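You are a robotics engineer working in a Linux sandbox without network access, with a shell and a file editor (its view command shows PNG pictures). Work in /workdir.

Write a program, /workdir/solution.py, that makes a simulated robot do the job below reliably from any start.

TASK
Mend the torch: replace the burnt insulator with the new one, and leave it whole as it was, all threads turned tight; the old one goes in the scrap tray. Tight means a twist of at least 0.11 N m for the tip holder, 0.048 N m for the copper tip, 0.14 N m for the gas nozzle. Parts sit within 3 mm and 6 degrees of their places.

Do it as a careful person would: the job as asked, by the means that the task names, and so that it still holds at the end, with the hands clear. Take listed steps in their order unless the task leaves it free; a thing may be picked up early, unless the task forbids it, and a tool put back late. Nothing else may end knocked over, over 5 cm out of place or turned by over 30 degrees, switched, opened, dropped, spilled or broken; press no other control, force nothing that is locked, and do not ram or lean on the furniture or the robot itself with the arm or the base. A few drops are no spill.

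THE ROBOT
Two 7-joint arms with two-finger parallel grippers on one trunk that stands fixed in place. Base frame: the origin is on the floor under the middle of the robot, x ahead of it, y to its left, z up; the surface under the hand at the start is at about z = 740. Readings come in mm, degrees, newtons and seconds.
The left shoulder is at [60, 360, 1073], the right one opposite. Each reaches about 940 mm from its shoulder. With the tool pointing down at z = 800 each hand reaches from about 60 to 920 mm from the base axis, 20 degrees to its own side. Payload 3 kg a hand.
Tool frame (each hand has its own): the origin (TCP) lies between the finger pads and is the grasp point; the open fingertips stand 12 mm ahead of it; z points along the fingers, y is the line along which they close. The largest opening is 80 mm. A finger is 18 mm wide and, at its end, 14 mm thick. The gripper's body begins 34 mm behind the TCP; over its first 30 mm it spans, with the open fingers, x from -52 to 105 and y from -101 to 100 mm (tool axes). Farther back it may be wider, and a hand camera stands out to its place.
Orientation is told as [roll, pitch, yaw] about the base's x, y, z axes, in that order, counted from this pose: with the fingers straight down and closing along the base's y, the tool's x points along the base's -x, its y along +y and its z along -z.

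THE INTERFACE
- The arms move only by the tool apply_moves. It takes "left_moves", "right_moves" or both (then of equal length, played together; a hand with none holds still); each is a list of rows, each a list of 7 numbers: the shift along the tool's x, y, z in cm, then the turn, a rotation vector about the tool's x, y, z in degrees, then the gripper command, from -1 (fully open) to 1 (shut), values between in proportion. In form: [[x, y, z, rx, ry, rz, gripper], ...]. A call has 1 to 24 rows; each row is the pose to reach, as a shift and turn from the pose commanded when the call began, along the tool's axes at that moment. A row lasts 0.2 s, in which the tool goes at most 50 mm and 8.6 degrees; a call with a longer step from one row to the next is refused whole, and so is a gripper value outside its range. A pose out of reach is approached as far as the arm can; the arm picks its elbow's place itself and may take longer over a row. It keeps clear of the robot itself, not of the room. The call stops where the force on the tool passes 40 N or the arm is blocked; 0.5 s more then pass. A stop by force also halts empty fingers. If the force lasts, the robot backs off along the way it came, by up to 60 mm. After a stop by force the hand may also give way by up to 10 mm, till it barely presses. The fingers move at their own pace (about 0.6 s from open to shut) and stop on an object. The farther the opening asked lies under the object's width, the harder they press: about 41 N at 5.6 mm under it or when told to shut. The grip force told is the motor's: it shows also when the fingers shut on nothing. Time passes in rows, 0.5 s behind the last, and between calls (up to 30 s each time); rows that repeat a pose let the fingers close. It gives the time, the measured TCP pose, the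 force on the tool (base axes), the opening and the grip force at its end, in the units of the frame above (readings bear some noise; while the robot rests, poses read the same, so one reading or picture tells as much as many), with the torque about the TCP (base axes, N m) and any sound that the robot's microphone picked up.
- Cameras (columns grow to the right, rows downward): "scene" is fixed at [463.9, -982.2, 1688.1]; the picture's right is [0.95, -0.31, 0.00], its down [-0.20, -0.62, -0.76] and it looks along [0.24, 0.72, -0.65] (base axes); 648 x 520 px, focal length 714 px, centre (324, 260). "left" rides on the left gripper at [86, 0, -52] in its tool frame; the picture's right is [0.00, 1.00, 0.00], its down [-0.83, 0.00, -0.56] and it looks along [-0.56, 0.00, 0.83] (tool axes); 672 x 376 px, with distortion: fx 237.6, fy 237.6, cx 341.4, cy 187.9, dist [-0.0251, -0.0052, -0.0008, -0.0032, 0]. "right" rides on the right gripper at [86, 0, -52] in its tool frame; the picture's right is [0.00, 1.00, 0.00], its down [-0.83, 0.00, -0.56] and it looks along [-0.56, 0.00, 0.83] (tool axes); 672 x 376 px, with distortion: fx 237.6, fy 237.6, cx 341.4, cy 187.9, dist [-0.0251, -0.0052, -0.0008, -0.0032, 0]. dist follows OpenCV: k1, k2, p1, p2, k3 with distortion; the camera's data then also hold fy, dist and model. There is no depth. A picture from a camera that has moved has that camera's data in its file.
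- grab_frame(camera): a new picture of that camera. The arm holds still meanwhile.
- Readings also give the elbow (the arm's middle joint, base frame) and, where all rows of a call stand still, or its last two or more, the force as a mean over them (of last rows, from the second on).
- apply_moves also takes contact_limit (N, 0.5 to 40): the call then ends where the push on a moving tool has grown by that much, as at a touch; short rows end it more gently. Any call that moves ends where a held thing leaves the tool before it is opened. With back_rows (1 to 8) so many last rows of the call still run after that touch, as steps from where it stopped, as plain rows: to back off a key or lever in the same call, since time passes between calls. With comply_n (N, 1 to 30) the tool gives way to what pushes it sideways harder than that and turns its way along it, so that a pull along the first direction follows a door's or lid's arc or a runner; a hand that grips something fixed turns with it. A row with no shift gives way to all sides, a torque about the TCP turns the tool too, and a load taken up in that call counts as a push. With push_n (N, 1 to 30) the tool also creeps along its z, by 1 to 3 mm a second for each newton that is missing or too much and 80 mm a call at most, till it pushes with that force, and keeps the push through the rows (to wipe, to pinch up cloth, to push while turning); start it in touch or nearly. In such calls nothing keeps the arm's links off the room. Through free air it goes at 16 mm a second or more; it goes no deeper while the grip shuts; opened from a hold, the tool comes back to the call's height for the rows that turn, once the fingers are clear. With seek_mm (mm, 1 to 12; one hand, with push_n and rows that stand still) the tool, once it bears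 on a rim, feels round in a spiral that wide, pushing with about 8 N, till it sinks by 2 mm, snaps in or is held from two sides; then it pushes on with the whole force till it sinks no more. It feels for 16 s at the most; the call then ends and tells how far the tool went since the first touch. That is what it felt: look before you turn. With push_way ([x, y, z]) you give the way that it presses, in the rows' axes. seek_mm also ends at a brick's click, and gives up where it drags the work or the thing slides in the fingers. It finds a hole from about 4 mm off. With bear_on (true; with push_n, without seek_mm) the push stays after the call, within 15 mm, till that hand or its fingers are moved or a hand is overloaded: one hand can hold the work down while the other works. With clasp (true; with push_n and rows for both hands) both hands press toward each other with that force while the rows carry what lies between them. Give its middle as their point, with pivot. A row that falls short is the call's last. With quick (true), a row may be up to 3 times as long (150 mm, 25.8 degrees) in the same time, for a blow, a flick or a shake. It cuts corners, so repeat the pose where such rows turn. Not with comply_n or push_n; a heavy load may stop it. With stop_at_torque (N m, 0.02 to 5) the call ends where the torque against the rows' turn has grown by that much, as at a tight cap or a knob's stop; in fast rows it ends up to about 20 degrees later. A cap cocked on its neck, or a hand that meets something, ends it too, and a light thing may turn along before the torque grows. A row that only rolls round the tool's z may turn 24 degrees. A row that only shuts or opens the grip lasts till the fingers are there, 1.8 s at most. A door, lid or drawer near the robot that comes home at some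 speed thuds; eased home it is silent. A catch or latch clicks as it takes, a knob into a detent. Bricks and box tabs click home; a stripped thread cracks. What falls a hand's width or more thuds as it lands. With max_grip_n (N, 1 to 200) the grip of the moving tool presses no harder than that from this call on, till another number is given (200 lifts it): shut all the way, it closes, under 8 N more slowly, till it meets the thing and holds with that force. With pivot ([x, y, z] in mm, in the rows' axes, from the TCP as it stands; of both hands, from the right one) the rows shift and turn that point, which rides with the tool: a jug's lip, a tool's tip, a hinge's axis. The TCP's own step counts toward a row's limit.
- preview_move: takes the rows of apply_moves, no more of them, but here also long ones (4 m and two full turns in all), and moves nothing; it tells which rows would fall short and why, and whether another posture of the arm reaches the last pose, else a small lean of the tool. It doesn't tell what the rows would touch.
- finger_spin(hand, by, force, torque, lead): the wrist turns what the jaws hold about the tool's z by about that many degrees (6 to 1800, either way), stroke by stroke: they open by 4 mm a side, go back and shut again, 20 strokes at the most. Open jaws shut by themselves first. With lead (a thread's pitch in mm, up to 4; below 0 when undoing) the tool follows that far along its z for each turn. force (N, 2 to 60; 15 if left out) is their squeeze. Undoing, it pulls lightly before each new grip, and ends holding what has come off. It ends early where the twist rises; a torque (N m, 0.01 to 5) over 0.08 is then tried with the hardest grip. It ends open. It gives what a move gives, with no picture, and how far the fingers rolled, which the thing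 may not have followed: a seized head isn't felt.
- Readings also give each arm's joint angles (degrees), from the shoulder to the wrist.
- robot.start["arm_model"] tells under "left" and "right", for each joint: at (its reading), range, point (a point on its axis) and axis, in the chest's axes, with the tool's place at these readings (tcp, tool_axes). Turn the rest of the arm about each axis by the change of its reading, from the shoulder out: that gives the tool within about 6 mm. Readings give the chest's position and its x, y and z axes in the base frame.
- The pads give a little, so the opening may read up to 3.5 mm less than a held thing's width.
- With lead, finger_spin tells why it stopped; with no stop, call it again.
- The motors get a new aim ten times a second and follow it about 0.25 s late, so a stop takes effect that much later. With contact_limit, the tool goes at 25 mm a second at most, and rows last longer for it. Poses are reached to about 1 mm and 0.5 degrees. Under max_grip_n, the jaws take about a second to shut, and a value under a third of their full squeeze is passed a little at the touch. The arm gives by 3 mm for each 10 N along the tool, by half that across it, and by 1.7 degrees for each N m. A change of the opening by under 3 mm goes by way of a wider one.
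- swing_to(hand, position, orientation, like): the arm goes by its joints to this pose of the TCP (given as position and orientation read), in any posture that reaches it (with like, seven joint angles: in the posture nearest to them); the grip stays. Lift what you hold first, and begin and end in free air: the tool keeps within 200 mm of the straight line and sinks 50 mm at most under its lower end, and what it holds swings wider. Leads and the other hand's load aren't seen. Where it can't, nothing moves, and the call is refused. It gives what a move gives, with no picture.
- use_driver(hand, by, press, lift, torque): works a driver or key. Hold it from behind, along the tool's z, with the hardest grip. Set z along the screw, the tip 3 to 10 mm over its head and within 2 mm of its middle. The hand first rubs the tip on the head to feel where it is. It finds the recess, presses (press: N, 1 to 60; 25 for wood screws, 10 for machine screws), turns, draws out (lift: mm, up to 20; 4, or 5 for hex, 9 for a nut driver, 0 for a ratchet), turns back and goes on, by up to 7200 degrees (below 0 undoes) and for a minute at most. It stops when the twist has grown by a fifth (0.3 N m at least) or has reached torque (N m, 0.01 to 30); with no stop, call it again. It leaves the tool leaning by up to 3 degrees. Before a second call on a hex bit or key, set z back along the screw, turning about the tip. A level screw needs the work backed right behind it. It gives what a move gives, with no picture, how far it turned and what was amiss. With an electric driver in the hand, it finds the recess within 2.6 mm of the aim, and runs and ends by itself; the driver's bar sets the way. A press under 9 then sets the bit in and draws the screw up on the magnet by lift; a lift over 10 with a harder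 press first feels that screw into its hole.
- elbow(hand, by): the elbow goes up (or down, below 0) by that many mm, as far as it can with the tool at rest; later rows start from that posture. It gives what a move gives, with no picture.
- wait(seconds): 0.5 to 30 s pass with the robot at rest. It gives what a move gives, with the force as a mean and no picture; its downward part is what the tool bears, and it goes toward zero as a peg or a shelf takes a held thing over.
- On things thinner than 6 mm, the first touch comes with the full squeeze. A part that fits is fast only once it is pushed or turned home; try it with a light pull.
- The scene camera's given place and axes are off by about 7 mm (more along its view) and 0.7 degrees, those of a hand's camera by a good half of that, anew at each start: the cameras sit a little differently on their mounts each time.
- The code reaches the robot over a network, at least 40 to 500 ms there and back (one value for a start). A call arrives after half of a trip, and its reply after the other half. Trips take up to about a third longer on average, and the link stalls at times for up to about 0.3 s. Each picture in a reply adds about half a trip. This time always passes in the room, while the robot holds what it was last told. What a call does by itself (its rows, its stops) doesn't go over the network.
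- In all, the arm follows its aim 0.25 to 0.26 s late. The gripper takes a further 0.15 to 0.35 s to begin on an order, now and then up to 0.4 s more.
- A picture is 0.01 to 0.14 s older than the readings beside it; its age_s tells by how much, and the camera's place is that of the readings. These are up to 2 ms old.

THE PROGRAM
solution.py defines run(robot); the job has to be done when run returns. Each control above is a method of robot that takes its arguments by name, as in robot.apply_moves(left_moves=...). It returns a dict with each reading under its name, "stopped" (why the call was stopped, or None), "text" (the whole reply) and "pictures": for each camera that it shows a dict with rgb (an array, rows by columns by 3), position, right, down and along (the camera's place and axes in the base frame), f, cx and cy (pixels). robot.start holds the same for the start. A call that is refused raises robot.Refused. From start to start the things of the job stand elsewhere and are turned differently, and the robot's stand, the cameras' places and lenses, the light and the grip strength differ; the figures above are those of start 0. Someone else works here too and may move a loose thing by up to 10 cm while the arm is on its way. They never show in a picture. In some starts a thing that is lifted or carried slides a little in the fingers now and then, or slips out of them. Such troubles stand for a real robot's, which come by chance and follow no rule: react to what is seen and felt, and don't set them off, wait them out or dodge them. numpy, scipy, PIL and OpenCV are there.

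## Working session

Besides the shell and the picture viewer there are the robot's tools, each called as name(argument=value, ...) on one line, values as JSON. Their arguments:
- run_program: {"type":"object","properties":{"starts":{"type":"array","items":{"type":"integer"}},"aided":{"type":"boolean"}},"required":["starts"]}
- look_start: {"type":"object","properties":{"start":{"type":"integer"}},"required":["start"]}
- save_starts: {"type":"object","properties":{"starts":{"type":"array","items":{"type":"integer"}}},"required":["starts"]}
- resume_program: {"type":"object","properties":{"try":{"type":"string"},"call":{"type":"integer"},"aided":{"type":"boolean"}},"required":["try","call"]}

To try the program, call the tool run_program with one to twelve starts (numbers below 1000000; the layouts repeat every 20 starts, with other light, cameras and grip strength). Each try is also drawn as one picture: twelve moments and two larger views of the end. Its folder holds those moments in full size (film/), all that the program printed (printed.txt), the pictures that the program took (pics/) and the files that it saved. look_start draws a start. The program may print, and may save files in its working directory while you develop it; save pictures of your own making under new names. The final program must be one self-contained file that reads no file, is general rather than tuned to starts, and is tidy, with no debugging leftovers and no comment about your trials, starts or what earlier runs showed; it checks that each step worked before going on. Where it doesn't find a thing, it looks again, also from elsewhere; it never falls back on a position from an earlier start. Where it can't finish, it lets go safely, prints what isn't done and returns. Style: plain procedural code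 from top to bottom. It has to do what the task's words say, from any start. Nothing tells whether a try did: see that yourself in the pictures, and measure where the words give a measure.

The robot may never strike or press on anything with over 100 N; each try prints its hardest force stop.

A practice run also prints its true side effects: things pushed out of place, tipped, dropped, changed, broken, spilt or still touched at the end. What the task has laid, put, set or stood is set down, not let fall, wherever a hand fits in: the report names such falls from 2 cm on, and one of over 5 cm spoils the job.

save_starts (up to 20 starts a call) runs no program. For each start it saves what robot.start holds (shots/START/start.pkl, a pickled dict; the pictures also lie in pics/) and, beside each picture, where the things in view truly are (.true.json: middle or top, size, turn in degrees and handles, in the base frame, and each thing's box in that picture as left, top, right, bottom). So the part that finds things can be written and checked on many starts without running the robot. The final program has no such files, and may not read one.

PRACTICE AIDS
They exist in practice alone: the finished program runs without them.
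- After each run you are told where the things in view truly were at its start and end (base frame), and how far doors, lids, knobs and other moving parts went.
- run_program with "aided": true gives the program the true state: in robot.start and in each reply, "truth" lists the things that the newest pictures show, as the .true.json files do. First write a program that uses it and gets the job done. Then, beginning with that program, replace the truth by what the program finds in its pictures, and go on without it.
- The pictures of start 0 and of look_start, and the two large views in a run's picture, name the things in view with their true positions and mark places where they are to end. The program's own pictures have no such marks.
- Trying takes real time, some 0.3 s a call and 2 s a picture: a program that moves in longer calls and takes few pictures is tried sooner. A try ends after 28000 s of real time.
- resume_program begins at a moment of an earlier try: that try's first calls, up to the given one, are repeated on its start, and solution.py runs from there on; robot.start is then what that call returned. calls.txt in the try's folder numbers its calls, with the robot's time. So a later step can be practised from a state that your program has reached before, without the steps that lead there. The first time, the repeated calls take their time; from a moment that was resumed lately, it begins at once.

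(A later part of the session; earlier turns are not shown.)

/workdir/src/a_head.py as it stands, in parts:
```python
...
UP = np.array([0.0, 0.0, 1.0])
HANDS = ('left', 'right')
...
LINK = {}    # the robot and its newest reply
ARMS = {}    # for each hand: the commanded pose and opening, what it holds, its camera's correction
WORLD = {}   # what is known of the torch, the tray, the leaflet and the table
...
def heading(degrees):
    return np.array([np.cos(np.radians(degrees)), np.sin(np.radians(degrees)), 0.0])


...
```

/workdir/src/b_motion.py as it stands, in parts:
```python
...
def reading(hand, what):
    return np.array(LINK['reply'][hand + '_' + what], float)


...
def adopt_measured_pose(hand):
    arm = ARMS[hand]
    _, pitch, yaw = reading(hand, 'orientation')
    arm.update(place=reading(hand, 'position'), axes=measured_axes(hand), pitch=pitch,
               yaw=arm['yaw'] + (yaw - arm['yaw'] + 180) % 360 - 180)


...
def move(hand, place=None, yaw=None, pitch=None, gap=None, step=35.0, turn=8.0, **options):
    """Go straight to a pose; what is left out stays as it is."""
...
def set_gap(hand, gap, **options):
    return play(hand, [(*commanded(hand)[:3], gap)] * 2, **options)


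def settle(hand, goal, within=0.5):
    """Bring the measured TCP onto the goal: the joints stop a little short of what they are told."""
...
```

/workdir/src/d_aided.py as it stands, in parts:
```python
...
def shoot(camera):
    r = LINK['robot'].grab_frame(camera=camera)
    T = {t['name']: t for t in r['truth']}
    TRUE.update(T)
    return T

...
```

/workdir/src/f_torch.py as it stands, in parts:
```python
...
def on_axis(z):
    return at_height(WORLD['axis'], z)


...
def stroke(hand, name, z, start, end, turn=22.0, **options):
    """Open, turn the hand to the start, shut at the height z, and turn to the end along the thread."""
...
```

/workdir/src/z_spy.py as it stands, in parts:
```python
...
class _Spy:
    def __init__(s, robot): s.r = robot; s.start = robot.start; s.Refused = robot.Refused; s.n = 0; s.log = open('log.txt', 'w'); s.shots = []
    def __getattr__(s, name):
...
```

```bash
cd /workdir; ls src runs | tail -12; sed -n '185,300p' runs/015_start0/log.txt | cut -c1-190
```

```text
015_start0
015_start18
015_start3

src:
a_head.py
b_motion.py
c_room.py
d_aided.py
e_handle.py
f_torch.py
z_spy.py
181 344 r pick_up<fetch<screw_on [527.8, -250.0, 813.6] [0.2, -0.3, 12.9] F[0.6, -0.2, -0.3] T0.01 op27.0/0  
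182 345 r settle<pick_up<fetch [527.5, -251.0, 813.9] [0.2, -0.3, 12.9] F[0.2, -0.1, 0.8] T-0.03 op27.0/0  
183 346 r settle<pick_up<fetch [528.0, -250.4, 813.2] [0.2, -0.3, 12.9] F[-0.1, -0.6, -0.2] T0.02 op27.0/0  
184 347 r settle<pick_up<fetch [528.8, -250.9, 816.2] [0.2, -0.3, 12.9] F[-0.4, 0.6, -0.4] T0.01 op27.0/0  
185 350 r pick_up<fetch<screw_on [528.1, -250.7, 766.4] [0.2, -0.3, 12.9] F[-0.6, 0.9, 1.0] T0.02 op27.0/0  
186 353 r set_gap<pick_up<fetch [529.0, -250.9, 766.2] [0.2, -0.3, 12.9] F[-0.7, -0.9, 1.2] T0.02 op12.6/24  
187 354 r pick_up<fetch<screw_on [528.3, -252.1, 795.9] [0.2, -0.3, 12.9] F[0.5, 0.3, -0.1] T-0.02 op12.6/25  
188 356 r travel<slide_on<screw_on [527.8, -251.6, 885.3] [0.2, -0.2, 12.9] F[0.7, -0.7, -0.8] T0.03 op12.6/25  
189 359 r travel<slide_on<screw_on [760.7, -95.6, 889.5] [-0.4, -0.1, 70.0] F[0.0, 0.5, -1.0] T0.02 op12.6/24  
190 PIC right shoot<sight_load<slide_on | nins [761, -100, 824] y106 t0; gdif [569, 60, 747] y-46 t0; thol [761, -97, 877] y19 t1; ctip [760, -96, 903] y19 t1; gnoz [590, -100, 781] y-84 t0;
191 360 r slide_on<screw_on [761.3, -99.8, 867.6] [-0.4, -0.2, 69.9] F[0.1, -0.4, -0.9] T-0.01 op12.6/24  
192 362 r settle<slide_on<screw_on [761.2, -99.3, 867.6] [-0.4, -0.2, 69.9] F[0.2, -0.3, -0.5] T0.00 op12.6/24  
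193 363 r settle<slide_on<screw_on [762.4, -99.5, 868.5] [-0.4, -0.2, 69.9] F[-0.9, 0.7, 0.3] T-0.02 op12.6/25  
194 364 r settle<slide_on<screw_on [760.1, -98.7, 869.6] [-0.4, -0.2, 69.9] F[0.6, 0.6, -0.4] T0.01 op12.6/25  
195 365 r settle<slide_on<screw_on [759.7, -100.1, 867.2] [-0.4, -0.2, 69.9] F[-0.3, -0.5, -0.3] T-0.01 op12.6/24  
196 366 r settle<slide_on<screw_on [760.2, -98.7, 866.1] [-0.4, -0.2, 69.9] F[0.1, 0.3, -0.8] T0.04 op12.6/24  
197 368 r settle<slide_on<screw_on [761.1, -99.2, 866.6] [-0.4, -0.2, 69.9] F[0.0, 0.3, -1.5] T-0.02 op12.6/25  
198 369 r lower_until_touch<slide_on<screw_on [760.1, -99.5, 862.2] [-0.4, -0.1, 70.0] F[-0.4, 0.5, 0.5] T0.03 op12.6/25 row 4 : F changed by as much as was asked; the commanded pos 
   # holder foot at 836.0053004026202 for 836.0
199 PIC right shoot<slide_on<screw_on | nins [761, -100, 824] y106 t0; gdif [569, 60, 747] y-46 t0; thol [760, -100, 850] y20 t0; ctip [760, -100, 876] y20 t0; gnoz [590, -100, 781] y-84 t0;
200 372 r screw_on [760.3, -100.5, 861.6] [0.2, -0.1, -69.9] F[-0.1, 0.5, -0.1] T0.04 op12.6/24  
201 378 r stroke<screw_on [760.2, -100.1, 860.7] [0.2, -0.2, -70.1] F[-1.7, 0.9, 0.1] T0.02 op12.3/23  
202 384 r stroke<screw_on [760.1, -100.0, 860.6] [0.2, -0.2, -70.0] F[0.0, -0.6, 0.2] T-0.03 op12.3/23  
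203 389 r stroke<screw_on [760.2, -99.8, 860.0] [0.3, -0.1, -70.0] F[1.9, 0.3, -0.1] T-0.02 op12.3/25  
204 395 r stroke<screw_on [760.2, -100.8, 859.1] [0.3, -0.2, -70.2] F[1.3, -2.5, 0.1] T0.01 op12.3/25  
205 402 r stroke<screw_on [759.9, -99.6, 857.7] [0.0, 0.0, -70.5] F[-1.8, 3.3, -0.3] T0.01 op12.4/23  
206 407 r stroke<screw_on [760.3, -100.6, 857.8] [0.3, 0.0, -70.4] F[-3.1, -1.9, -0.1] T0.00 op12.3/24  
207 413 r stroke<screw_on [760.1, -100.6, 856.8] [0.2, -0.2, -70.2] F[-0.7, -1.0, 0.8] T-0.04 op12.3/24  
208 418 r stroke<screw_on [760.2, -100.2, 855.5] [0.2, -0.1, -70.0] F[0.5, -0.2, -0.3] T0.01 op12.4/24  
209 424 r stroke<screw_on [760.1, -99.9, 855.5] [0.4, 0.0, -70.2] F[1.9, 2.2, -0.7] T-0.02 op12.4/25  
210 429 r stroke<screw_on [759.7, -100.1, 855.9] [0.0, -0.6, 8.6] F[1.4, 0.7, -0.7] T0.09 op12.3/23 row 16 : the torque grew by the amount asked; the commanded  
   # holder turned 1461.4
211 PIC right shoot<screw_on | nins [761, -100, 824] y106 t0; thol [760, -100, 844] y8 t0; ctip [760, -100, 870] y8 t0; gnoz [590, -100, 781] y-84 t0; bins [767, 59, 750] y-57 t0; stra [766,
212 430 r screw_on [759.4, -100.2, 855.7] [0.0, -0.6, 4.5] F[-0.7, 0.8, -0.5] T0.09 op12.3/23  
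213 431 r screw_on [759.4, -100.1, 855.7] [0.0, -0.6, 0.6] F[1.5, -0.3, -0.3] T0.10 op12.4/24  
214 432 r screw_on [759.3, -100.1, 855.7] [0.0, -0.6, -3.4] F[-0.2, 0.0, 0.0] T0.07 op12.6/24  
215 432 r screw_on [759.3, -100.0, 855.7] [0.0, -0.6, -7.4] F[-0.1, -0.4, 0.1] T0.07 op12.7/24  
216 433 r screw_on [759.1, -99.9, 855.7] [0.0, -0.6, -11.2] F[1.6, 2.3, -0.8] T0.07 op12.7/25  
217 434 r screw_on [759.4, -100.0, 855.7] [0.0, -0.6, -15.3] F[-0.4, 2.5, 1.0] T0.02 op12.7/24  
218 435 r screw_on [759.7, -100.0, 855.7] [0.0, -0.6, -19.5] F[2.0, 3.5, 0.7] T0.03 op12.6/24  
219 436 r screw_on [759.2, -99.8, 855.7] [0.0, -0.6, -23.6] F[2.1, 3.5, 0.4] T0.01 op12.5/23  
220 438 r set_gap<screw_on [759.2, -99.8, 855.6] [0.0, -0.6, -23.6] F[0.3, -0.1, -1.1] T-0.01 op24.5/0  
221 439 r screw_on [760.9, -100.7, 926.0] [0.0, -0.6, -23.7] F[1.0, -0.1, -0.1] T-0.05 op24.5/0  
222 PIC right shoot<screw_on | nins [761, -100, 824] y105 t0; thol [760, -100, 844] y7 t0; ctip [760, -100, 870] y7 t0; gnoz [590, -100, 781] y-84 t0; bins [767, 59, 750] y-57 t0; stra [766,
223 442 r travel<pick_up<fetch [570.7, 60.3, 926.4] [-0.1, 0.1, 39.4] F[-0.2, -0.3, 0.7] T0.03 op50.2/0  
224 443 r travel<pick_up<fetch [568.4, 60.4, 798.8] [0.0, 0.2, 39.3] F[0.1, -0.4, -0.6] T0.00 op50.2/0  
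225 PIC right shoot<sight<pick_up | nins [761, -100, 824] y105 t0; gdif [569, 60, 747] y-46 t0; thol [760, -100, 844] y7 t0; ctip [760, -100, 870] y7 t0; gnoz [590, -100, 781] y-84 t0; bins 
226 445 r pick_up<fetch<put_on [567.5, 58.3, 773.7] [0.2, 0.0, 39.3] F[0.1, 0.7, 0.1] T-0.01 op34.0/0  
227 446 r settle<pick_up<fetch [568.0, 60.1, 775.0] [0.2, 0.0, 39.3] F[-0.5, -0.5, 0.0] T0.01 op34.0/0  
228 447 r settle<pick_up<fetch [568.8, 60.7, 774.7] [0.2, 0.0, 39.3] F[0.3, 0.5, 0.6] T0.04 op34.0/0  
229 449 r pick_up<fetch<put_on [569.5, 61.2, 755.8] [0.3, 0.0, 39.3] F[-1.0, -0.3, 0.2] T0.00 op34.0/0  
230 450 r settle<pick_up<fetch [569.5, 61.0, 754.9] [0.2, 0.0, 39.3] F[0.3, -0.6, -0.2] T0.00 op34.0/0  
231 451 r settle<pick_up<fetch [569.1, 60.1, 755.8] [0.2, 0.0, 39.3] F[0.3, 0.8, -0.4] T-0.02 op34.0/0  
232 453 r set_gap<pick_up<fetch [569.1, 60.6, 755.7] [0.2, 0.0, 39.3] F[-0.3, -0.2, -0.8] T-0.01 op19.9/19  
233 454 r pick_up<fetch<put_on [568.6, 60.5, 784.7] [0.3, 0.0, 39.3] F[-0.1, -0.4, -0.5] T0.02 op19.9/20  
234 456 r travel<slide_on<put_on [569.6, 59.0, 925.8] [0.3, 0.0, 39.3] F[-0.4, 0.2, 0.0] T-0.04 op19.9/20  
235 459 r travel<slide_on<put_on [759.9, -99.6, 922.8] [0.2, 0.0, 0.0] F[0.2, -0.4, -0.2] T-0.02 op19.9/20  
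236 PIC right shoot<sight_load<slide_on | nins [761, -100, 824] y105 t0; gdif [759, -100, 914] y-85 t0; thol [760, -100, 844] y7 t0; ctip [760, -100, 870] y7 t0; gnoz [590, -100, 781] y-84 t
237 460 r slide_on<put_on [760.6, -98.9, 903.8] [0.1, -0.2, 0.0] F[-0.2, -0.3, 0.1] T0.02 op19.9/19  
238 462 r settle<slide_on<put_on [760.5, -99.4, 904.1] [0.1, -0.2, 0.0] F[-0.1, -1.0, -0.2] T-0.03 op19.9/19  
239 467 r lower_until_touch<slide_on<put_on [760.4, -99.5, 872.4] [0.1, -0.2, 0.0] F[-0.1, -0.9, 0.6] T0.03 op19.9/19 row 23 : F changed by as much as was asked; the commanded po 
   # diffuser foot at 856.7014952824426 for 842.0
240 PIC right shoot<slide_on<put_on | nins [761, -100, 824] y105 t0; gdif [760, -100, 864] y-85 t0; thol [760, -100, 844] y7 t0; ctip [760, -100, 870] y7 t0; gnoz [590, -100, 781] y-84 t0; b
241 468 r set_gap<let_go<put_on [760.5, -99.5, 872.5] [0.1, -0.2, 0.0] F[0.5, 0.6, -0.9] T0.03 op31.8/0  
242 470 r let_go<put_on [761.1, -101.2, 913.4] [0.1, -0.1, 0.0] F[0.0, -0.3, -0.2] T-0.02 op31.8/0  
243 PIC right shoot<put_on | nins [761, -100, 824] y105 t0; gdif [760, -100, 849] y-85 t0; thol [760, -100, 844] y7 t0; ctip [760, -100, 870] y7 t0; gnoz [590, -100, 781] y-84 t0; bins [767,
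244 472 r travel<pick_up<fetch [590.8, -99.2, 911.5] [0.2, -0.2, 26.0] F[0.7, -0.2, 0.5] T-0.01 op57.9/0  
245 473 r travel<pick_up<fetch [590.0, -100.0, 868.7] [0.2, -0.1, 26.0] F[-0.5, -0.2, -0.2] T0.00 op57.9/0  
246 PIC right shoot<sight<pick_up | nins [761, -100, 824] y105 t0; gdif [760, -100, 849] y-85 t0; thol [760, -100, 844] y7 t0; ctip [760, -100, 870] y7 t0; gnoz [590, -100, 781] y-84 t0; bin
247 474 r pick_up<fetch<screw_on [589.7, -98.8, 844.4] [0.2, 0.0, 25.9] F[0.6, 0.0, -0.1] T-0.04 op43.5/0  
248 476 r settle<pick_up<fetch [589.6, -99.9, 844.2] [0.2, 0.0, 25.9] F[0.6, -0.1, 0.0] T-0.01 op42.4/0  
249 477 r settle<pick_up<fetch [589.7, -99.7, 843.6] [0.2, 0.0, 25.9] F[-0.1, 0.1, 0.6] T0.01 op42.4/0  
250 480 r pick_up<fetch<screw_on [588.3, -98.9, 798.3] [0.2, 0.0, 25.9] F[-0.1, -0.3, 0.1] T-0.04 op42.4/0  
251 481 r settle<pick_up<fetch [590.0, -99.4, 799.6] [0.2, 0.0, 25.9] F[0.5, -0.6, 0.1] T-0.02 op42.4/0  
252 483 r settle<pick_up<fetch [588.5, -98.7, 799.6] [0.2, 0.0, 25.9] F[-0.1, -0.5, 0.0] T-0.02 op42.4/0  
253 484 r settle<pick_up<fetch [590.7, -101.0, 798.7] [0.2, 0.0, 25.9] F[-0.7, -0.4, -0.2] T-0.01 op42.4/0  
254 485 r settle<pick_up<fetch [590.3, -99.0, 799.8] [0.2, 0.0, 25.9] F[0.0, 0.4, -0.6] T0.01 op42.4/0  
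255 486 r settle<pick_up<fetch [589.8, -100.5, 799.6] [0.2, 0.0, 25.9] F[0.3, -0.3, 0.7] T0.03 op42.4/0  
256 488 r settle<pick_up<fetch [589.3, -100.3, 798.0] [0.2, 0.0, 25.9] F[0.5, -0.1, 0.0] T0.00 op42.4/0  
257 491 r set_gap<pick_up<fetch [589.2, -99.9, 798.2] [0.3, 0.0, 25.9] F[-0.7, 0.0, 0.5] T0.00 op28.5/26  
258 492 r pick_up<fetch<screw_on [590.6, -101.3, 827.7] [0.3, 0.1, 25.9] F[-0.2, 0.3, -2.1] T0.01 op28.5/26  
259 494 r travel<slide_on<screw_on [589.0, -98.4, 964.5] [0.3, 0.1, 25.9] F[-0.7, 0.3, -2.1] T-0.04 op28.5/26  
260 496 r travel<slide_on<screw_on [759.6, -100.8, 965.5] [0.0, -0.1, 69.9] F[0.1, 0.5, -1.2] T0.03 op28.5/25  
261 PIC right shoot<sight_load<slide_on | nins [761, -100, 824] y105 t0; gdif [760, -100, 849] y-85 t0; thol [760, -100, 844] y7 t0; ctip [760, -100, 870] y7 t0; gnoz [760, -100, 949] y-39 t
262 498 r slide_on<screw_on [759.5, -100.6, 947.5] [-0.1, -0.1, 69.8] F[0.1, 0.6, -1.3] T-0.02 op28.5/25  
263 503 r lower_until_touch<slide_on<screw_on [759.1, -100.2, 909.8] [-0.1, -0.1, 69.8] F[0.3, -0.1, -1.4] T0.00 op28.5/25  
264 508 r lower_until_touch<slide_on<screw_on [759.2, -101.4, 875.1] [-0.1, -0.1, 69.8] F[0.4, -0.5, -2.6] T-0.03 op28.5/26  
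265 510 r lower_until_touch<slide_on<screw_on [759.8, -100.9, 869.9] [0.0, -0.1, 69.8] F[0.6, 0.5, -1.5] T0.04 op28.3/25 row 5 : F changed by as much as was asked; the commanded pos 
   # nozzle foot at 811.7030984590915 for 812.0
266 PIC right shoot<slide_on<screw_on | nins [761, -100, 824] y105 t0; thol [760, -100, 844] y7 t0; ctip [760, -100, 870] y7 t0; gnoz [760, -100, 853] y-38 t0; bins [767, 59, 750] y-57 t0; s
267 513 r screw_on [759.7, -99.6, 869.2] [0.0, 0.1, -70.5] F[0.1, 4.7, -3.2] T-0.01 op28.0/24  
268 519 r stroke<screw_on [760.3, -101.0, 867.4] [0.0, 0.2, -70.3] F[-3.3, -2.8, -0.2] T-0.05 op28.7/24  
269 524 r stroke<screw_on [760.0, -99.3, 866.9] [0.0, 0.3, -70.2] F[-1.4, 2.9, 0.1] T-0.03 op28.8/25  
270 530 r stroke<screw_on [759.9, -99.9, 866.5] [0.1, 0.0, -70.7] F[2.2, 3.1, 0.9] T0.00 op27.8/24  
271 536 r stroke<screw_on [759.9, -99.2, 864.8] [0.1, 0.2, -70.5] F[0.7, 2.9, -1.2] T-0.03 op28.5/26  
272 542 r stroke<screw_on [760.3, -100.4, 865.3] [0.0, 0.0, -70.5] F[-4.2, -0.3, -0.7] T0.03 op28.5/25  
273 548 r stroke<screw_on [759.8, -99.5, 863.0] [0.0, 0.2, -70.5] F[-1.2, 2.5, 0.5] T-0.04 op27.9/25  
274 553 r stroke<screw_on [759.7, -100.0, 863.6] [0.1, 0.1, -19.5] F[1.6, 1.7, 0.6] T0.01 op27.9/22 row 17 : the torque grew by the amount asked; the commanded  
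   # nozzle turned 1069.5
275 PIC right shoot<screw_on | nins [761, -100, 824] y105 t0; thol [760, -100, 844] y7 t0; ctip [760, -100, 870] y7 t0; gnoz [760, -100, 847] y-35 t0; bins [767, 59, 750] y-57 t0; stra [766,
276 554 r screw_on [759.6, -99.9, 863.6] [0.1, 0.0, -22.9] F[3.3, 1.8, 0.2] T0.26 op27.9/22  
277 556 r set_gap<screw_on [759.0, -99.2, 863.0] [0.1, 0.0, -23.4] F[0.0, -0.5, -0.3] T-0.04 op40.0/0  
278 557 r screw_on [758.9, -101.5, 927.9] [0.1, 0.0, -23.4] F[-0.1, -0.4, 0.1] T-0.03 op40.0/0  
279 PIC right shoot<screw_on | nins [761, -100, 824] y105 t0; thol [760, -100, 844] y7 t0; ctip [760, -100, 870] y7 t0; gnoz [760, -100, 847] y-38 t0; bins [767, 59, 750] y-57 t0; stra [766,
280 558 r rest [758.1, -99.9, 959.5] [0.1, 0.0, -23.4] F[-0.1, -0.3, -0.3] T-0.02 op40.0/0  
281 562 r rest [419.0, -382.6, 1099.0] [0.2, 0.0, 0.3] F[0.4, 0.6, -0.1] T-0.02 op40.0/0  
   # DONE
```

View /workdir/runs/015_start0/film.png

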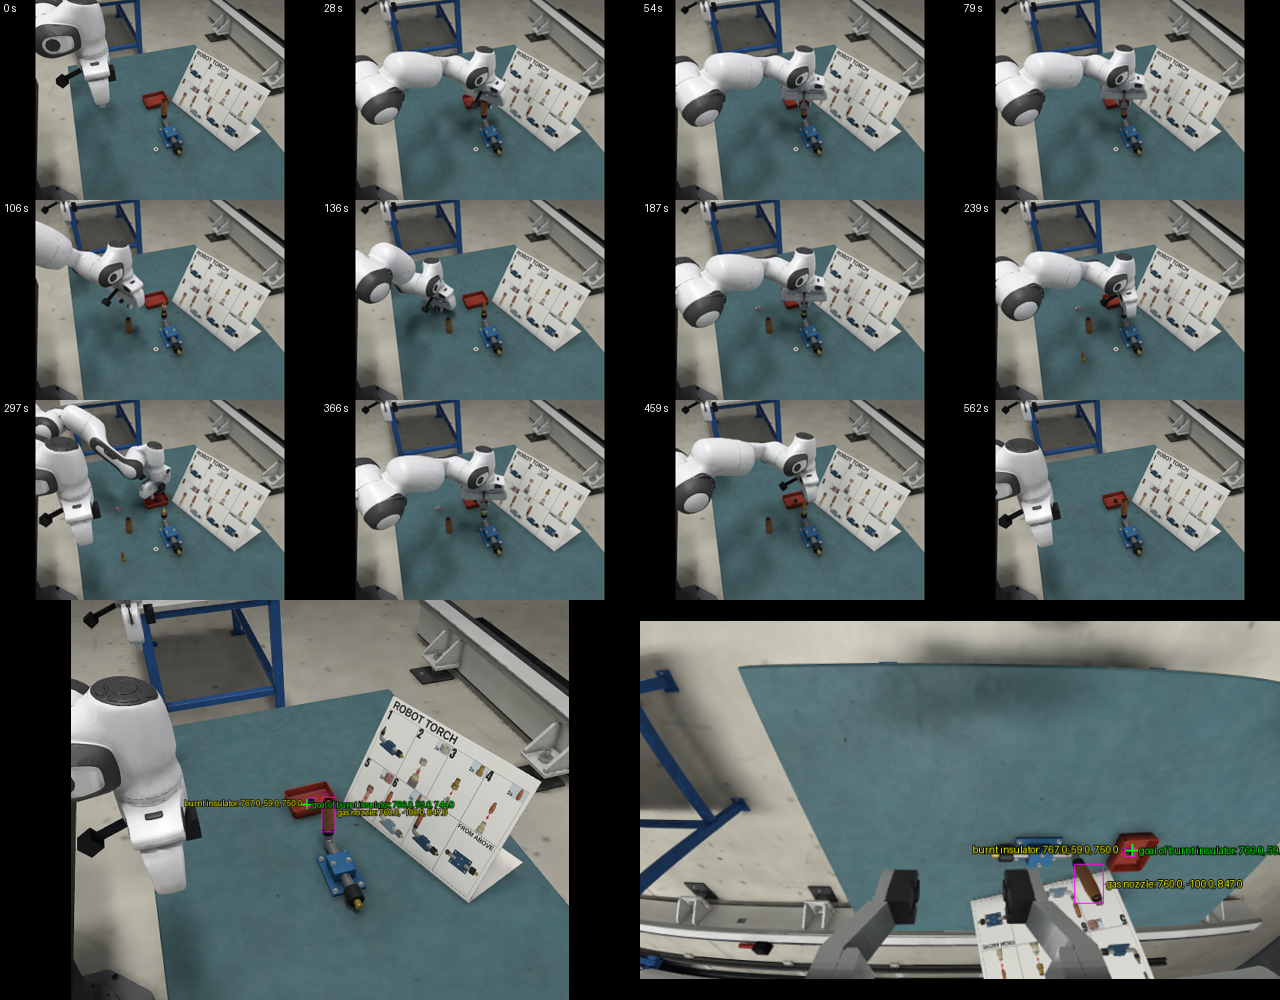

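```bash
cd /workdir; grep -E "stroke<unscrew|comes_off" runs/015_start0/log.txt | cut -c1-150 | sed -n '1,3p;10,14p'; grep -E "stroke<unscrew" runs/015_start18/log.txt | cut -c1-150 | sed -n '1,2p;9,11p'; grep -h "truth" runs/009_start0/printed.txt runs/010_start0/printed.txt | grep -o "thol[^;]*" | tail -12
cat > solution.py <<'E'
def run(robot):
    r = robot.apply_moves(left_moves=[[0,0,0,0,0,0,1]]*4, right_moves=[[0,0,0,0,0,0,1]]*4)
    print(r['left_finger_force'], r['right_finger_force'])
E
```

```text
 28 43 r stroke<unscrew [760.0, -99.9, 865.6] [-0.1, 0.0, 70.4] F[1.6, 3.2, 0.3] T0.02 op28.1/41  
 29 48 r stroke<unscrew [760.2, -99.6, 867.2] [0.0, 0.0, 70.5] F[-4.2, -0.6, 2.8] T0.05 op28.8/41  
 30 54 r stroke<unscrew [760.0, -100.2, 867.4] [-0.1, 0.1, 69.9] F[-0.8, 0.2, 0.1] T0.01 op28.5/41  
 37 80 r comes_off<unscrew [760.3, -99.0, 871.0] [-0.2, -0.1, 70.4] F[6.3, 3.8, -7.8] T0.07 op27.8/41  
 38 81 r comes_off<unscrew [760.3, -99.0, 870.9] [-0.2, -0.1, 70.4] F[3.9, 2.3, -1.5] T0.00 op27.8/41  
 39 87 r stroke<unscrew [759.9, -100.6, 871.6] [0.1, -0.4, 70.3] F[1.9, 2.4, 0.0] T0.02 op28.6/41  
 40 88 r comes_off<unscrew [759.8, -101.1, 875.0] [0.2, -0.3, 69.9] F[-0.2, 0.0, -1.6] T0.02 op28.6/42  
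 79 155 r stroke<unscrew [760.3, -100.0, 856.5] [0.1, -0.1, 70.4] F[1.9, 1.2, -2.6] T0.01 op12.2/41  
 25 40 l stroke<unscrew [660.1, 50.1, 865.7] [-0.1, 0.1, 70.5] F[2.4, -1.5, 0.0] T-0.02 op27.9/41  
 26 45 l stroke<unscrew [660.0, 49.7, 866.0] [0.1, -0.1, 70.0] F[-0.2, -1.2, 0.6] T-0.03 op28.7/41  
 68 140 l stroke<unscrew [659.7, 49.1, 856.3] [0.0, 0.0, 70.5] F[-0.9, -3.1, -1.2] T0.01 op12.2/41  
 69 146 l stroke<unscrew [660.0, 49.6, 856.6] [0.0, 0.2, 69.9] F[0.1, -0.1, -0.3] T0.01 op12.1/41  
 70 152 l stroke<unscrew [659.7, 49.2, 859.2] [-0.2, 0.0, 70.2] F[2.5, -3.4, 0.1] T0.05 op12.2/41  
thol [760, -100, 845] y-82 t0
thol [760, -100, 845] y-87 t0
thol [760, -100, 845] y-92 t0
thol [760, -100, 845] y-97 t0
thol [760, -100, 844] y-103 t0
thol [760, -100, 844] y-107 t0
thol [760, -100, 844] y-112 t0
thol [760, -100, 844] y-117 t0
thol [760, -100, 844] y-122 t0
thol [760, -100, 844] y-142 t0
thol [760, -100, 844] y-163 t0
thol [760, -100, 844] y-163 t0
```

run_program(starts=[1,2,3,4,5,6,7,8,9,10,11,12], aided=true)

```text
start 1: the program ran to its end; ended at 2 s after 1 calls; force stops 0; side effects: none; picture: runs/016_start1/film.png
truly, at the start (base frame, mm): new insulator middle [841.0, 0.0, 746.0], turned 108.0 degrees; gas nozzle middle [810.0, -100.0, 847.0], turned -90.0 degrees; scrap top [713.0, -59.0, 744.0], turned -86.0 degrees
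truly, at the end (base frame, mm): new insulator middle [841.0, 0.0, 746.0], turned 108.0 degrees; gas nozzle middle [810.0, -100.0, 847.0], turned -90.0 degrees; scrap top [713.0, -59.0, 744.0], turned -86.0 degrees
34.7 32.6

start 2: the program ran to its end; ended at 3 s after 1 calls; force stops 0; side effects: none; picture: runs/016_start2/film.png
truly, at the start (base frame, mm): new insulator middle [535.0, -206.0, 746.0], turned 121.0 degrees; gas nozzle middle [760.0, -100.0, 847.0], turned -90.0 degrees; scrap top [676.0, -79.0, 744.0], turned 70.0 degrees
truly, at the end (base frame, mm): new insulator middle [535.0, -206.0, 746.0], turned 121.0 degrees; gas nozzle middle [760.0, -100.0, 847.0], turned -90.0 degrees; scrap top [676.0, -79.0, 744.0], turned 70.0 degrees
32.5 32.5

start 3: the program ran to its end; ended at 2 s after 1 calls; force stops 0; side effects: none; picture: runs/016_start3/film.png
truly, at the start (base frame, mm): new insulator middle [864.0, 39.0, 746.0], turned 17.0 degrees; gas nozzle middle [810.0, -100.0, 847.0], turned -90.0 degrees; scrap top [702.0, -58.0, 744.0], turned -94.0 degrees
truly, at the end (base frame, mm): new insulator middle [864.0, 39.0, 746.0], turned 17.0 degrees; gas nozzle middle [810.0, -100.0, 847.0], turned -90.0 degrees; scrap top [702.0, -58.0, 744.0], turned -94.0 degrees
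30.1 33.1

start 4: the program ran to its end; ended at 3 s after 1 calls; force stops 0; side effects: none; picture: runs/016_start4/film.png
truly, at the start (base frame, mm): new insulator middle [794.0, -89.0, 746.0], turned 56.0 degrees; copper tip middle [710.0, -50.0, 870.0], turned -90.0 degrees; gas nozzle middle [710.0, -50.0, 847.0], turned -90.0 degrees; scrap top [739.0, 54.0, 744.0], turned 112.0 degrees; scrap tray middle [739.0, 54.0, 755.0], turned 112.0 degrees
truly, at the end (base frame, mm): new insulator middle [794.0, -89.0, 746.0], turned 56.0 degrees; copper tip middle [710.0, -50.0, 870.0], turned -90.0 degrees; gas nozzle middle [710.0, -50.0, 847.0], turned -90.0 degrees; scrap top [739.0, 54.0, 744.0], turned 112.0 degrees; scrap tray middle [739.0, 54.0, 755.0], turned 112.0 degrees
30.3 27.0

start 5: the program ran to its end; ended at 3 s after 1 calls; force stops 0; side effects: none; picture: runs/016_start5/film.png
truly, at the start (base frame, mm): new insulator middle [832.0, -80.0, 746.0], turned 92.0 degrees; gas nozzle middle [760.0, 0.0, 847.0], turned -90.0 degrees; scrap top [647.0, 103.0, 744.0], turned -24.0 degrees; scrap tray middle [647.0, 103.0, 755.0], turned -24.0 degrees
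truly, at the end (base frame, mm): new insulator middle [832.0, -80.0, 746.0], turned 92.0 degrees; gas nozzle middle [760.0, 0.0, 847.0], turned -90.0 degrees; scrap top [647.0, 103.0, 744.0], turned -24.0 degrees; scrap tray middle [647.0, 103.0, 755.0], turned -24.0 degrees
30.1 30.5

start 6: the program ran to its end; ended at 2 s after 1 calls; force stops 0; side effects: none; picture: runs/016_start6/film.png
truly, at the start (base frame, mm): new insulator middle [567.0, -151.0, 746.0], turned 29.0 degrees; gas nozzle middle [710.0, 0.0, 847.0], turned -90.0 degrees; scrap top [708.0, 74.0, 744.0], turned -166.0 degrees; scrap tray middle [708.0, 74.0, 755.0], turned -166.0 degrees
truly, at the end (base frame, mm): new insulator middle [567.0, -151.0, 746.0], turned 29.0 degrees; gas nozzle middle [710.0, 0.0, 847.0], turned -90.0 degrees; scrap top [708.0, 74.0, 744.0], turned -166.0 degrees; scrap tray middle [708.0, 74.0, 755.0], turned -166.0 degrees
35.1 34.4

start 7: the program ran to its end; ended at 2 s after 1 calls; force stops 0; side effects: none; picture: runs/016_start7/film.png
truly, at the start (base frame, mm): new insulator middle [794.0, 43.0, 746.0], turned -142.0 degrees; gas nozzle middle [710.0, 50.0, 847.0], turned -90.0 degrees; scrap top [662.0, 165.0, 744.0], turned -118.0 degrees; scrap tray middle [662.0, 165.0, 755.0], turned -118.0 degrees
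truly, at the end (base frame, mm): new insulator middle [794.0, 43.0, 746.0], turned -142.0 degrees; gas nozzle middle [710.0, 50.0, 847.0], turned -90.0 degrees; scrap top [662.0, 165.0, 744.0], turned -118.0 degrees; scrap tray middle [662.0, 165.0, 755.0], turned -118.0 degrees
33.3 33.3

start 8: the program ran to its end; ended at 2 s after 1 calls; force stops 0; side effects: none; picture: runs/016_start8/film.png
truly, at the start (base frame, mm): new insulator middle [669.0, -236.0, 746.0], turned 54.0 degrees; gas nozzle middle [760.0, -100.0, 847.0], turned -90.0 degrees; scrap top [681.0, 12.0, 744.0], turned -153.0 degrees; scrap tray middle [681.0, 12.0, 755.0], turned -153.0 degrees
truly, at the end (base frame, mm): new insulator middle [669.0, -236.0, 746.0], turned 54.0 degrees; gas nozzle middle [760.0, -100.0, 847.0], turned -90.0 degrees; scrap top [681.0, 12.0, 744.0], turned -153.0 degrees; scrap tray middle [681.0, 12.0, 755.0], turned -153.0 degrees
36.0 35.7

start 9: the program ran to its end; ended at 2 s after 1 calls; force stops 0; side effects: none; picture: runs/016_start9/film.png
truly, at the start (base frame, mm): new insulator middle [829.0, -189.0, 746.0], turned 105.0 degrees; gas nozzle middle [760.0, 0.0, 847.0], turned -90.0 degrees; scrap top [669.0, 62.0, 744.0], turned 65.0 degrees; scrap tray middle [669.0, 62.0, 755.0], turned 65.0 degrees
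truly, at the end (base frame, mm): new insulator middle [829.0, -189.0, 746.0], turned 105.0 degrees; gas nozzle middle [760.0, 0.0, 847.0], turned -90.0 degrees; scrap top [669.0, 62.0, 744.0], turned 65.0 degrees; scrap tray middle [669.0, 62.0, 755.0], turned 65.0 degrees
29.9 26.8

start 10: the program ran to its end; ended at 2 s after 1 calls; force stops 0; side effects: none; picture: runs/016_start10/film.png
truly, at the start (base frame, mm): new insulator middle [554.0, -133.0, 746.0], turned 167.0 degrees; gas nozzle middle [660.0, -50.0, 847.0], turned -90.0 degrees; scrap top [700.0, 24.0, 744.0], turned -6.0 degrees
truly, at the end (base frame, mm): new insulator middle [554.0, -133.0, 746.0], turned 167.0 degrees; gas nozzle middle [660.0, -50.0, 847.0], turned -90.0 degrees; scrap top [700.0, 24.0, 744.0], turned -6.0 degrees
34.8 36.0

start 11: the program ran to its end; ended at 2 s after 1 calls; force stops 0; side effects: none; picture: runs/016_start11/film.png
truly, at the start (base frame, mm): new insulator middle [669.0, -184.0, 746.0], turned 126.0 degrees; gas nozzle middle [760.0, -50.0, 847.0], turned -90.0 degrees; scrap top [733.0, 47.0, 744.0], turned 87.0 degrees
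truly, at the end (base frame, mm): new insulator middle [669.0, -184.0, 746.0], turned 126.0 degrees; gas nozzle middle [760.0, -50.0, 847.0], turned -90.0 degrees; scrap top [733.0, 47.0, 744.0], turned 87.0 degrees
40.5 27.8

start 12: the program ran to its end; ended at 2 s after 1 calls; force stops 0; side effects: none; picture: runs/016_start12/film.png
truly, at the start (base frame, mm): new insulator middle [576.0, 104.0, 746.0], turned -116.0 degrees; gas nozzle middle [610.0, 50.0, 847.0], turned -90.0 degrees; scrap top [452.0, 168.0, 744.0], turned 99.0 degrees; scrap tray middle [452.0, 168.0, 755.0], turned 99.0 degrees
truly, at the end (base frame, mm): new insulator middle [576.0, 104.0, 746.0], turned -116.0 degrees; gas nozzle middle [610.0, 50.0, 847.0], turned -90.0 degrees; scrap top [452.0, 168.0, 744.0], turned 99.0 degrees; scrap tray middle [452.0, 168.0, 755.0], turned 99.0 degrees
30.4 29.9
```

```bash
cd /workdir; cat > dev/x_common.py <<'E'

def _resume(robot, hand, axis, stack, yaw, gap):
    LINK.update(robot=robot, reply=robot.start)
    WORLD.update(stack=stack, axis=np.array(axis, float), mount=-90.)
    for h in HANDS:
        ARMS[h] = dict(yaw=yaw if h == hand else 0., gap=gap if h == hand else 80., load=None); adopt_measured_pose(h)
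def tq(hand, n=4):
    T = []
    for _ in range(n):
        LINK['reply'] = LINK['robot'].wait(seconds=0.5); T.append(reading(hand, 'wrist_torque')[2])
    return np.mean(T)
def yaws(hand, names=('tip holder', 'copper tip')):
    T = shoot(hand); return [(T[n]['yaw'], T[n]['centre'][2]) if n in T else None for n in names]
def sweep(hand, step, n, names=('tip holder', 'copper tip'), every=2):
    for k in range(n):
        move(hand, yaw=ARMS[hand]['yaw'] + step)
        t = tq(hand, 3)
        print('  %.1f T %.3f op %.1f %s' % (reading(hand, 'orientation')[2], t, reading(hand, 'opening'), yaws(hand, names) if k % every == every - 1 else ''))
E
cat > dev/x1.py <<'E'
def run(robot):
    h = 'right'; _resume(robot, h, (760.1, -100.1, 740), ['new', 'holder'], 8.6, 0)
    stroke(h, 'holder', 855, 60, 59.9, max_grip_n=200); print('tighten', yaws(h))
    sweep(h, -2, 14)
    stroke(h, 'holder', 855, 0, 0.1); print('loosen', yaws(h))
    sweep(h, 2, 14)
    stroke(h, 'holder', 855, 60, 0, turn=3); print('retighten', yaws(h), tq(h))
    stroke(h, 'holder', 873, 60, 59.9, max_grip_n=200); print('tip', yaws(h))
    sweep(h, -2, 14)
    stroke(h, 'holder', 873, 0, 0.1); print('tip loosen', yaws(h))
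    sweep(h, 2, 14)
E
cd src; cat a_head.py b_motion.py c_room.py d_aided.py e_handle.py f_torch.py ../dev/x_common.py ../dev/x1.py z_spy.py > ../solution.py; sed -i 's/s.n = 0; s.log/s.n = 0; s.h = "right"; s.log/' z_spy.py ../solution.py
```

```text
(no output)
```

resume_program(try="015_start0", call=210, aided=true)

```text
start 0: the program crashed; ended at 555 s after 131 calls; force stops 0; side effects: tn holder is still touched; tn tip is still touched; picture: runs/017_start0/film.png
truly, at the start (base frame, mm): new insulator middle [674.0, -246.0, 746.0], turned 96.0 degrees; gas nozzle middle [760.0, -100.0, 847.0], turned -90.0 degrees; scrap top [766.0, 59.0, 744.0], turned -178.0 degrees; scrap tray middle [766.0, 59.0, 755.0], turned -178.0 degrees
truly, at the end (base frame, mm): new insulator middle [761.0, -100.0, 824.0], turned 106.0 degrees; gas diffuser middle [569.0, 60.0, 747.0], turned -46.0 degrees; tip holder middle [760.0, -100.0, 844.0], turned 25.0 degrees; copper tip middle [760.0, -100.0, 870.0], turned 25.0 degrees; gas nozzle middle [590.0, -100.0, 781.0], turned -84.0 degrees; burnt insulator middle [767.0, 59.0, 750.0], turned -57.0 degrees; scrap top [766.0, 59.0, 744.0], turned -178.0 degrees; scrap tray middle [766.0, 59.0, 755.0], turned -178.0 degrees; leaflet middle [1011.0, -127.0, 873.0], turned -70.0 degrees
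tighten [(8.0, 844.0), (8.0, 870.0)]
  57.7 T 0.023 op 12.2 
  55.7 T 0.017 op 12.2 [(8.0, 844.0), (8.0, 870.0)]
  53.6 T 0.013 op 12.2 
  52.0 T 0.033 op 12.2 [(8.0, 844.0), (8.0, 870.0)]
  49.7 T -0.003 op 12.1 
  47.6 T -0.013 op 12.1 [(8.0, 844.0), (8.0, 870.0)]
  45.9 T 0.020 op 12.1 
  43.9 T 0.053 op 12.1 [(8.0, 844.0), (8.0, 870.0)]
  41.8 T 0.053 op 12.1 
  39.8 T 0.083 op 12.1 [(6.0, 844.0), (6.0, 870.0)]
  38.0 T 0.097 op 12.1 
  36.0 T 0.097 op 12.1 [(4.0, 844.0), (4.0, 870.0)]
  34.1 T 0.083 op 12.1 
  31.8 T 0.123 op 12.2 [(3.0, 844.0), (3.0, 870.0)]
loosen [(3.0, 844.0), (3.0, 870.0)]
  1.8 T -0.013 op 12.1 
  3.8 T -0.013 op 12.1 [(4.0, 844.0), (4.0, 870.0)]
  5.8 T -0.020 op 12.1 
  7.8 T -0.017 op 12.1 [(5.0, 844.0), (5.0, 870.0)]
  9.9 T -0.060 op 12.1 
  12.0 T -0.023 op 12.1 [(9.0, 844.0), (9.0, 870.0)]
  14.1 T -0.030 op 12.1 
  15.8 T -0.027 op 12.1 [(13.0, 844.0), (13.0, 870.0)]
  17.8 T -0.017 op 12.1 
  20.0 T 0.000 op 12.1 [(18.0, 844.0), (17.0, 870.0)]
  22.0 T -0.010 op 12.1 
  23.8 T -0.030 op 12.1 [(21.0, 844.0), (21.0, 870.0)]
  25.8 T 0.027 op 12.1 
  27.7 T 0.000 op 12.1 [(25.0, 844.0), (25.0, 870.0)]
Traceback (most recent call last):
  File "solution.py", line 747, in run
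    _job(spy)
    ~~~~^^^^^
  File "solution.py", line 709, in run
    stroke(h, 'holder', 855, 60, 0, turn=3); print('retighten', yaws(h), tq(h))
    ~~~~~~^^^^^^^^^^^^^^^^^^^^^^^^^^^^^^^^^
  File "solution.py", line 569, in stroke
    return play(hand, way + turning, **options)
  File "solution.py", line 99, in play
    reply = LINK['reply'] = LINK['robot'].apply_moves(**{hand + '_moves': rows}, **options)
                            ~~~~~~~~~~~~~~~~~~~~~~~~~^^^^^^^^^^^^^^^^^^^^^^^^^^^^^^^^^^^^^^
  File "solution.py", line 728, in call
    r = getattr(s.r, name)(**kw); s.n += 1
Refused: the rows must be a list of 1 to 24 entries
```

```bash
cd /workdir; grep -h "truth" runs/009_start0/printed.txt | grep -o "thol[^;]*" | uniq | head -12
cat > dev/x1.py <<'E'
def run(robot):
    h = 'right'; _resume(robot, h, (760.1, -100.1, 740), ['new', 'holder'], 8.6, 0)
    set_gap(h, 30, max_grip_n=200)
    move(h, on_axis(930))
    yaw = 35.
    back = -heading(yaw)
    P = on_axis(846.5) + 2 * back
    move(h, P + 60 * UP + 40 * back, yaw, -45.)
    move(h, P + 25 * back + 25 * UP, step=10); settle(h, P + 25 * back + 25 * UP)
    print(move(h, P, step=3, contact_limit=4)); settle(h, P)
    print('at', yaws(h), reading(h, 'joint angles'))
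    set_gap(h, 0); print('shut', yaws(h), tq(h), reading(h, 'opening'), reading(h, 'ft_force'))
    for k in range(24):
        yaw -= 2.5
        move(h, on_axis(846.5) - 2 * heading(yaw), yaw)
        t = tq(h, 3)
        print('  %.1f T %.3f op %.1f %s %s' % (reading(h, 'orientation')[2], t, reading(h, 'opening'), reading(h, 'ft_force'), yaws(h)[0]))
E
cd src; cat a_head.py b_motion.py c_room.py d_aided.py e_handle.py f_torch.py ../dev/x_common.py ../dev/x1.py z_spy.py > ../solution.py
```

```text
thol [620, -300, 754] y72 t0
thol [761, -100, 859] y132 t0
thol [760, -100, 850] y132 t0
thol [760, -100, 849] y12 t0
thol [760, -100, 848] y16 t0
thol [760, -100, 847] y31 t0
thol [760, -100, 845] y32 t0
```

resume_program(try="015_start0", call=210, aided=true)

```text
start 0: the program ran to its end; ended at 560 s after 141 calls; force stops 0; side effects: tn holder is still touched; picture: runs/018_start0/film.png
truly, at the start (base frame, mm): new insulator middle [674.0, -246.0, 746.0], turned 96.0 degrees; gas nozzle middle [760.0, -100.0, 847.0], turned -90.0 degrees; scrap top [766.0, 59.0, 744.0], turned -178.0 degrees; scrap tray middle [766.0, 59.0, 755.0], turned -178.0 degrees
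truly, at the end (base frame, mm): new insulator middle [761.0, -100.0, 824.0], turned 102.0 degrees; gas diffuser middle [569.0, 60.0, 747.0], turned -46.0 degrees; tip holder middle [760.0, -100.0, 844.0], turned -10.0 degrees; copper tip middle [760.0, -100.0, 870.0], turned -10.0 degrees; gas nozzle middle [590.0, -100.0, 781.0], turned -84.0 degrees; burnt insulator middle [767.0, 59.0, 750.0], turned -57.0 degrees; scrap top [766.0, 59.0, 744.0], turned -178.0 degrees; scrap tray middle [766.0, 59.0, 755.0], turned -178.0 degrees; leaflet middle [1011.0, -127.0, 873.0], turned -70.0 degrees
None
at [(8.0, 844.0), (8.0, 870.0)] [ -1.   49.   18.3 103.9 -27.3 -13.5   0.2]
shut [(8.0, 844.0), (8.0, 870.0)] 0.04 16.4 [ 0.4 -1.7 -0.1]
  32.3 T 0.080 op 16.4 [ 0.8 -2.4  0.7] (5.0, 844.0)
  30.0 T 0.103 op 16.4 [ 0.5 -2.9 -1. ] (3.0, 844.0)
  27.8 T 0.127 op 16.4 [-0.5 -2.9  0.2] (0.0, 844.0)
  24.9 T 0.163 op 16.6 [-0.2 -3.3  0. ] (-1.0, 844.0)
  22.7 T 0.160 op 16.5 [ 0.  -1.4  0.2] (-3.0, 844.0)
  20.1 T 0.210 op 16.5 [ 0.3 -1.7 -0.4] (-4.0, 844.0)
  17.7 T 0.203 op 16.6 [-1.1 -1.5  0.5] (-5.0, 844.0)
  15.2 T 0.187 op 16.7 [2.  1.  0.8] (-6.0, 844.0)
  12.7 T 0.323 op 17.1 [-0.4 -2.9 -0.2] (-7.0, 844.0)
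  10.4 T 0.137 op 17.4 [-1.  -3.1 -2.5] (-8.0, 844.0)
  8.1 T 0.120 op 17.9 [ 0.9 -3.   0. ] (-8.0, 844.0)
  5.3 T 0.303 op 18.0 [ 2.5 -1.9 -2.9] (-9.0, 844.0)
  2.9 T 0.243 op 17.8 [ 3.6  1.5 -0.8] (-9.0, 844.0)
  -0.1 T 0.200 op 18.1 [ 0.2 -0.5 -3.7] (-9.0, 844.0)
  -2.6 T 0.233 op 18.3 [-0.5 -1.1  0.6] (-10.0, 844.0)
  -5.0 T 0.203 op 18.1 [-1.  -1.5  0.1] (-10.0, 844.0)
  -7.5 T 0.223 op 18.5 [-4.3 -2.9 -0.5] (-10.0, 844.0)
  -10.2 T 0.080 op 18.5 [-6.1 -3.3  0. ] (-10.0, 844.0)
  -12.7 T 0.010 op 18.5 [-3.  -0.6  0.3] (-10.0, 844.0)
  -15.2 T -0.007 op 18.5 [-5.  -2.4  2.2] (-10.0, 844.0)
  -17.6 T 0.010 op 18.4 [-3.6 -1.2  1.7] (-10.0, 844.0)
  -20.5 T -0.067 op 18.0 [-1.2 -2.8  1.3] (-10.0, 844.0)
  -22.8 T -0.083 op 17.8 [ 3.2 -0.5  2.1] (-10.0, 844.0)
  -25.3 T -0.023 op 17.8 [ 2.5 -0.3  2.7] (-10.0, 844.0)
```

```bash
cd /workdir; cat > dev/x1.py <<'E'
def run(robot):
    h = 'right'; _resume(robot, h, (760.1, -100.1, 740), ['new', 'holder'], 8.6, 0)
    set_gap(h, 30, max_grip_n=200)
    move(h, on_axis(930))
    yaw = 60.
    back = -heading(yaw)
    P = on_axis(846.5) + 2 * back
    move(h, P + 60 * UP + 40 * back, yaw, -45.)
    move(h, P + 25 * back + 25 * UP, step=10); settle(h, P + 25 * back + 25 * UP)
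    print(move(h, P, step=3, contact_limit=4)); settle(h, P)
    set_gap(h, 0); print('shut', yaws(h)[0], tq(h), reading(h, 'opening'))
    for k in range(30):
        yaw -= 3
        move(h, on_axis(846.5) - 2 * heading(yaw), yaw)
        t = tq(h, 2)
        print('  %.0f T %.3f op %.1f %s' % (reading(h, 'orientation')[2], t, reading(h, 'opening'), yaws(h)[0][0] if k % 2 else ''))
        if t > .17: break
    set_gap(h, 30); move(h, ARMS[h]['place'] + 60 * UP - 40 * heading(yaw)); move(h, on_axis(930), 60., 0.)
    move(h, on_axis(873), step=10); settle(h, on_axis(873))
    set_gap(h, 0); print('tip', yaws(h), reading(h, 'opening'))
    sweep(h, -3, 24, every=3)
E
cd src; cat a_head.py b_motion.py c_room.py d_aided.py e_handle.py f_torch.py ../dev/x_common.py ../dev/x1.py z_spy.py > ../solution.py
```

```text
(no output)
```

resume_program(try="015_start0", call=210, aided=true)

```text
start 0: the program ran to its end; ended at 606 s after 172 calls; force stops 0; side effects: tn tip is still touched; picture: runs/019_start0/film.png
truly, at the start (base frame, mm): new insulator middle [674.0, -246.0, 746.0], turned 96.0 degrees; gas nozzle middle [760.0, -100.0, 847.0], turned -90.0 degrees; scrap top [766.0, 59.0, 744.0], turned -178.0 degrees; scrap tray middle [766.0, 59.0, 755.0], turned -178.0 degrees
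truly, at the end (base frame, mm): new insulator middle [761.0, -100.0, 824.0], turned 105.0 degrees; gas diffuser middle [569.0, 60.0, 747.0], turned -46.0 degrees; tip holder middle [760.0, -100.0, 844.0], turned -2.0 degrees; copper tip middle [760.0, -100.0, 870.0], turned -2.0 degrees; gas nozzle middle [590.0, -100.0, 781.0], turned -84.0 degrees; burnt insulator middle [767.0, 59.0, 750.0], turned -57.0 degrees; scrap top [766.0, 59.0, 744.0], turned -178.0 degrees; scrap tray middle [766.0, 59.0, 755.0], turned -178.0 degrees; leaflet middle [1011.0, -127.0, 873.0], turned -70.0 degrees
None
shut (8.0, 844.0) -0.02 18.0
  57 T -0.030 op 17.6 
  54 T -0.040 op 17.0 8.0
  51 T -0.035 op 16.9 
  48 T -0.025 op 16.7 9.0
  45 T -0.065 op 16.7 
  42 T 0.050 op 16.4 10.0
  39 T 0.050 op 16.4 
  36 T 0.085 op 16.3 6.0
  33 T 0.055 op 16.3 
  30 T 0.100 op 16.4 2.0
  27 T 0.205 op 16.4 
tip [(0.0, 844.0), (0.0, 870.0)] 11.1
  57.2 T 0.097 op 10.9 
  54.3 T 0.103 op 11.0 
  50.9 T -0.010 op 10.9 [(0.0, 844.0), (0.0, 870.0)]
  47.9 T 0.013 op 11.3 
  44.9 T 0.013 op 11.3 
  42.0 T 0.033 op 11.3 [(-1.0, 844.0), (-1.0, 870.0)]
  39.0 T 0.133 op 11.1 
  35.9 T 0.017 op 10.7 
  32.7 T -0.027 op 10.6 [(-1.0, 844.0), (-1.0, 870.0)]
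  29.8 T 0.003 op 11.4 
  26.8 T 0.003 op 11.4 
  23.7 T 0.033 op 11.4 [(-1.0, 844.0), (-1.0, 869.0)]
  21.0 T 0.073 op 11.4 
  17.8 T 0.083 op 10.7 
  15.0 T 0.093 op 10.8 [(-1.0, 844.0), (-1.0, 870.0)]
  12.0 T 0.037 op 11.1 
  9.0 T -0.007 op 11.1 
  6.0 T 0.013 op 11.1 [(-1.0, 844.0), (-1.0, 870.0)]
  2.8 T 0.047 op 11.1 
  -0.2 T 0.003 op 10.8 
  -2.8 T 0.100 op 10.9 [(-1.0, 844.0), (-2.0, 870.0)]
  -6.2 T -0.030 op 11.5 
  -9.1 T 0.013 op 11.5 
  -12.2 T 0.023 op 11.5 [(-2.0, 844.0), (-2.0, 870.0)]
```

```bash
cd /workdir; cat > dev/x1.py <<'E'
def run(robot):
    h = 'right'; _resume(robot, h, (760.1, -100.1, 740), ['new', 'holder', 'diffuser', 'nozzle'], -19.5, 0)
    stroke(h, 'nozzle', 864, 60, 59.9, max_grip_n=200); print('tighten', yaws(h, ['gas nozzle']))
    for k in range(26):
        move(h, yaw=ARMS[h]['yaw'] - 2)
        T = []
        for _ in range(3):
            LINK['reply'] = r = robot.wait(seconds=0.5); T.append(float(reading(h, 'wrist_torque')[2]))
        print('  %.0f' % reading(h, 'orientation')[2], T, reading(h, 'opening'), yaws(h, ['gas nozzle'])[0][0])
E
cd src; cat a_head.py b_motion.py c_room.py d_aided.py e_handle.py f_torch.py ../dev/x_common.py ../dev/x1.py z_spy.py > ../solution.py
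```

```text
(no output)
```

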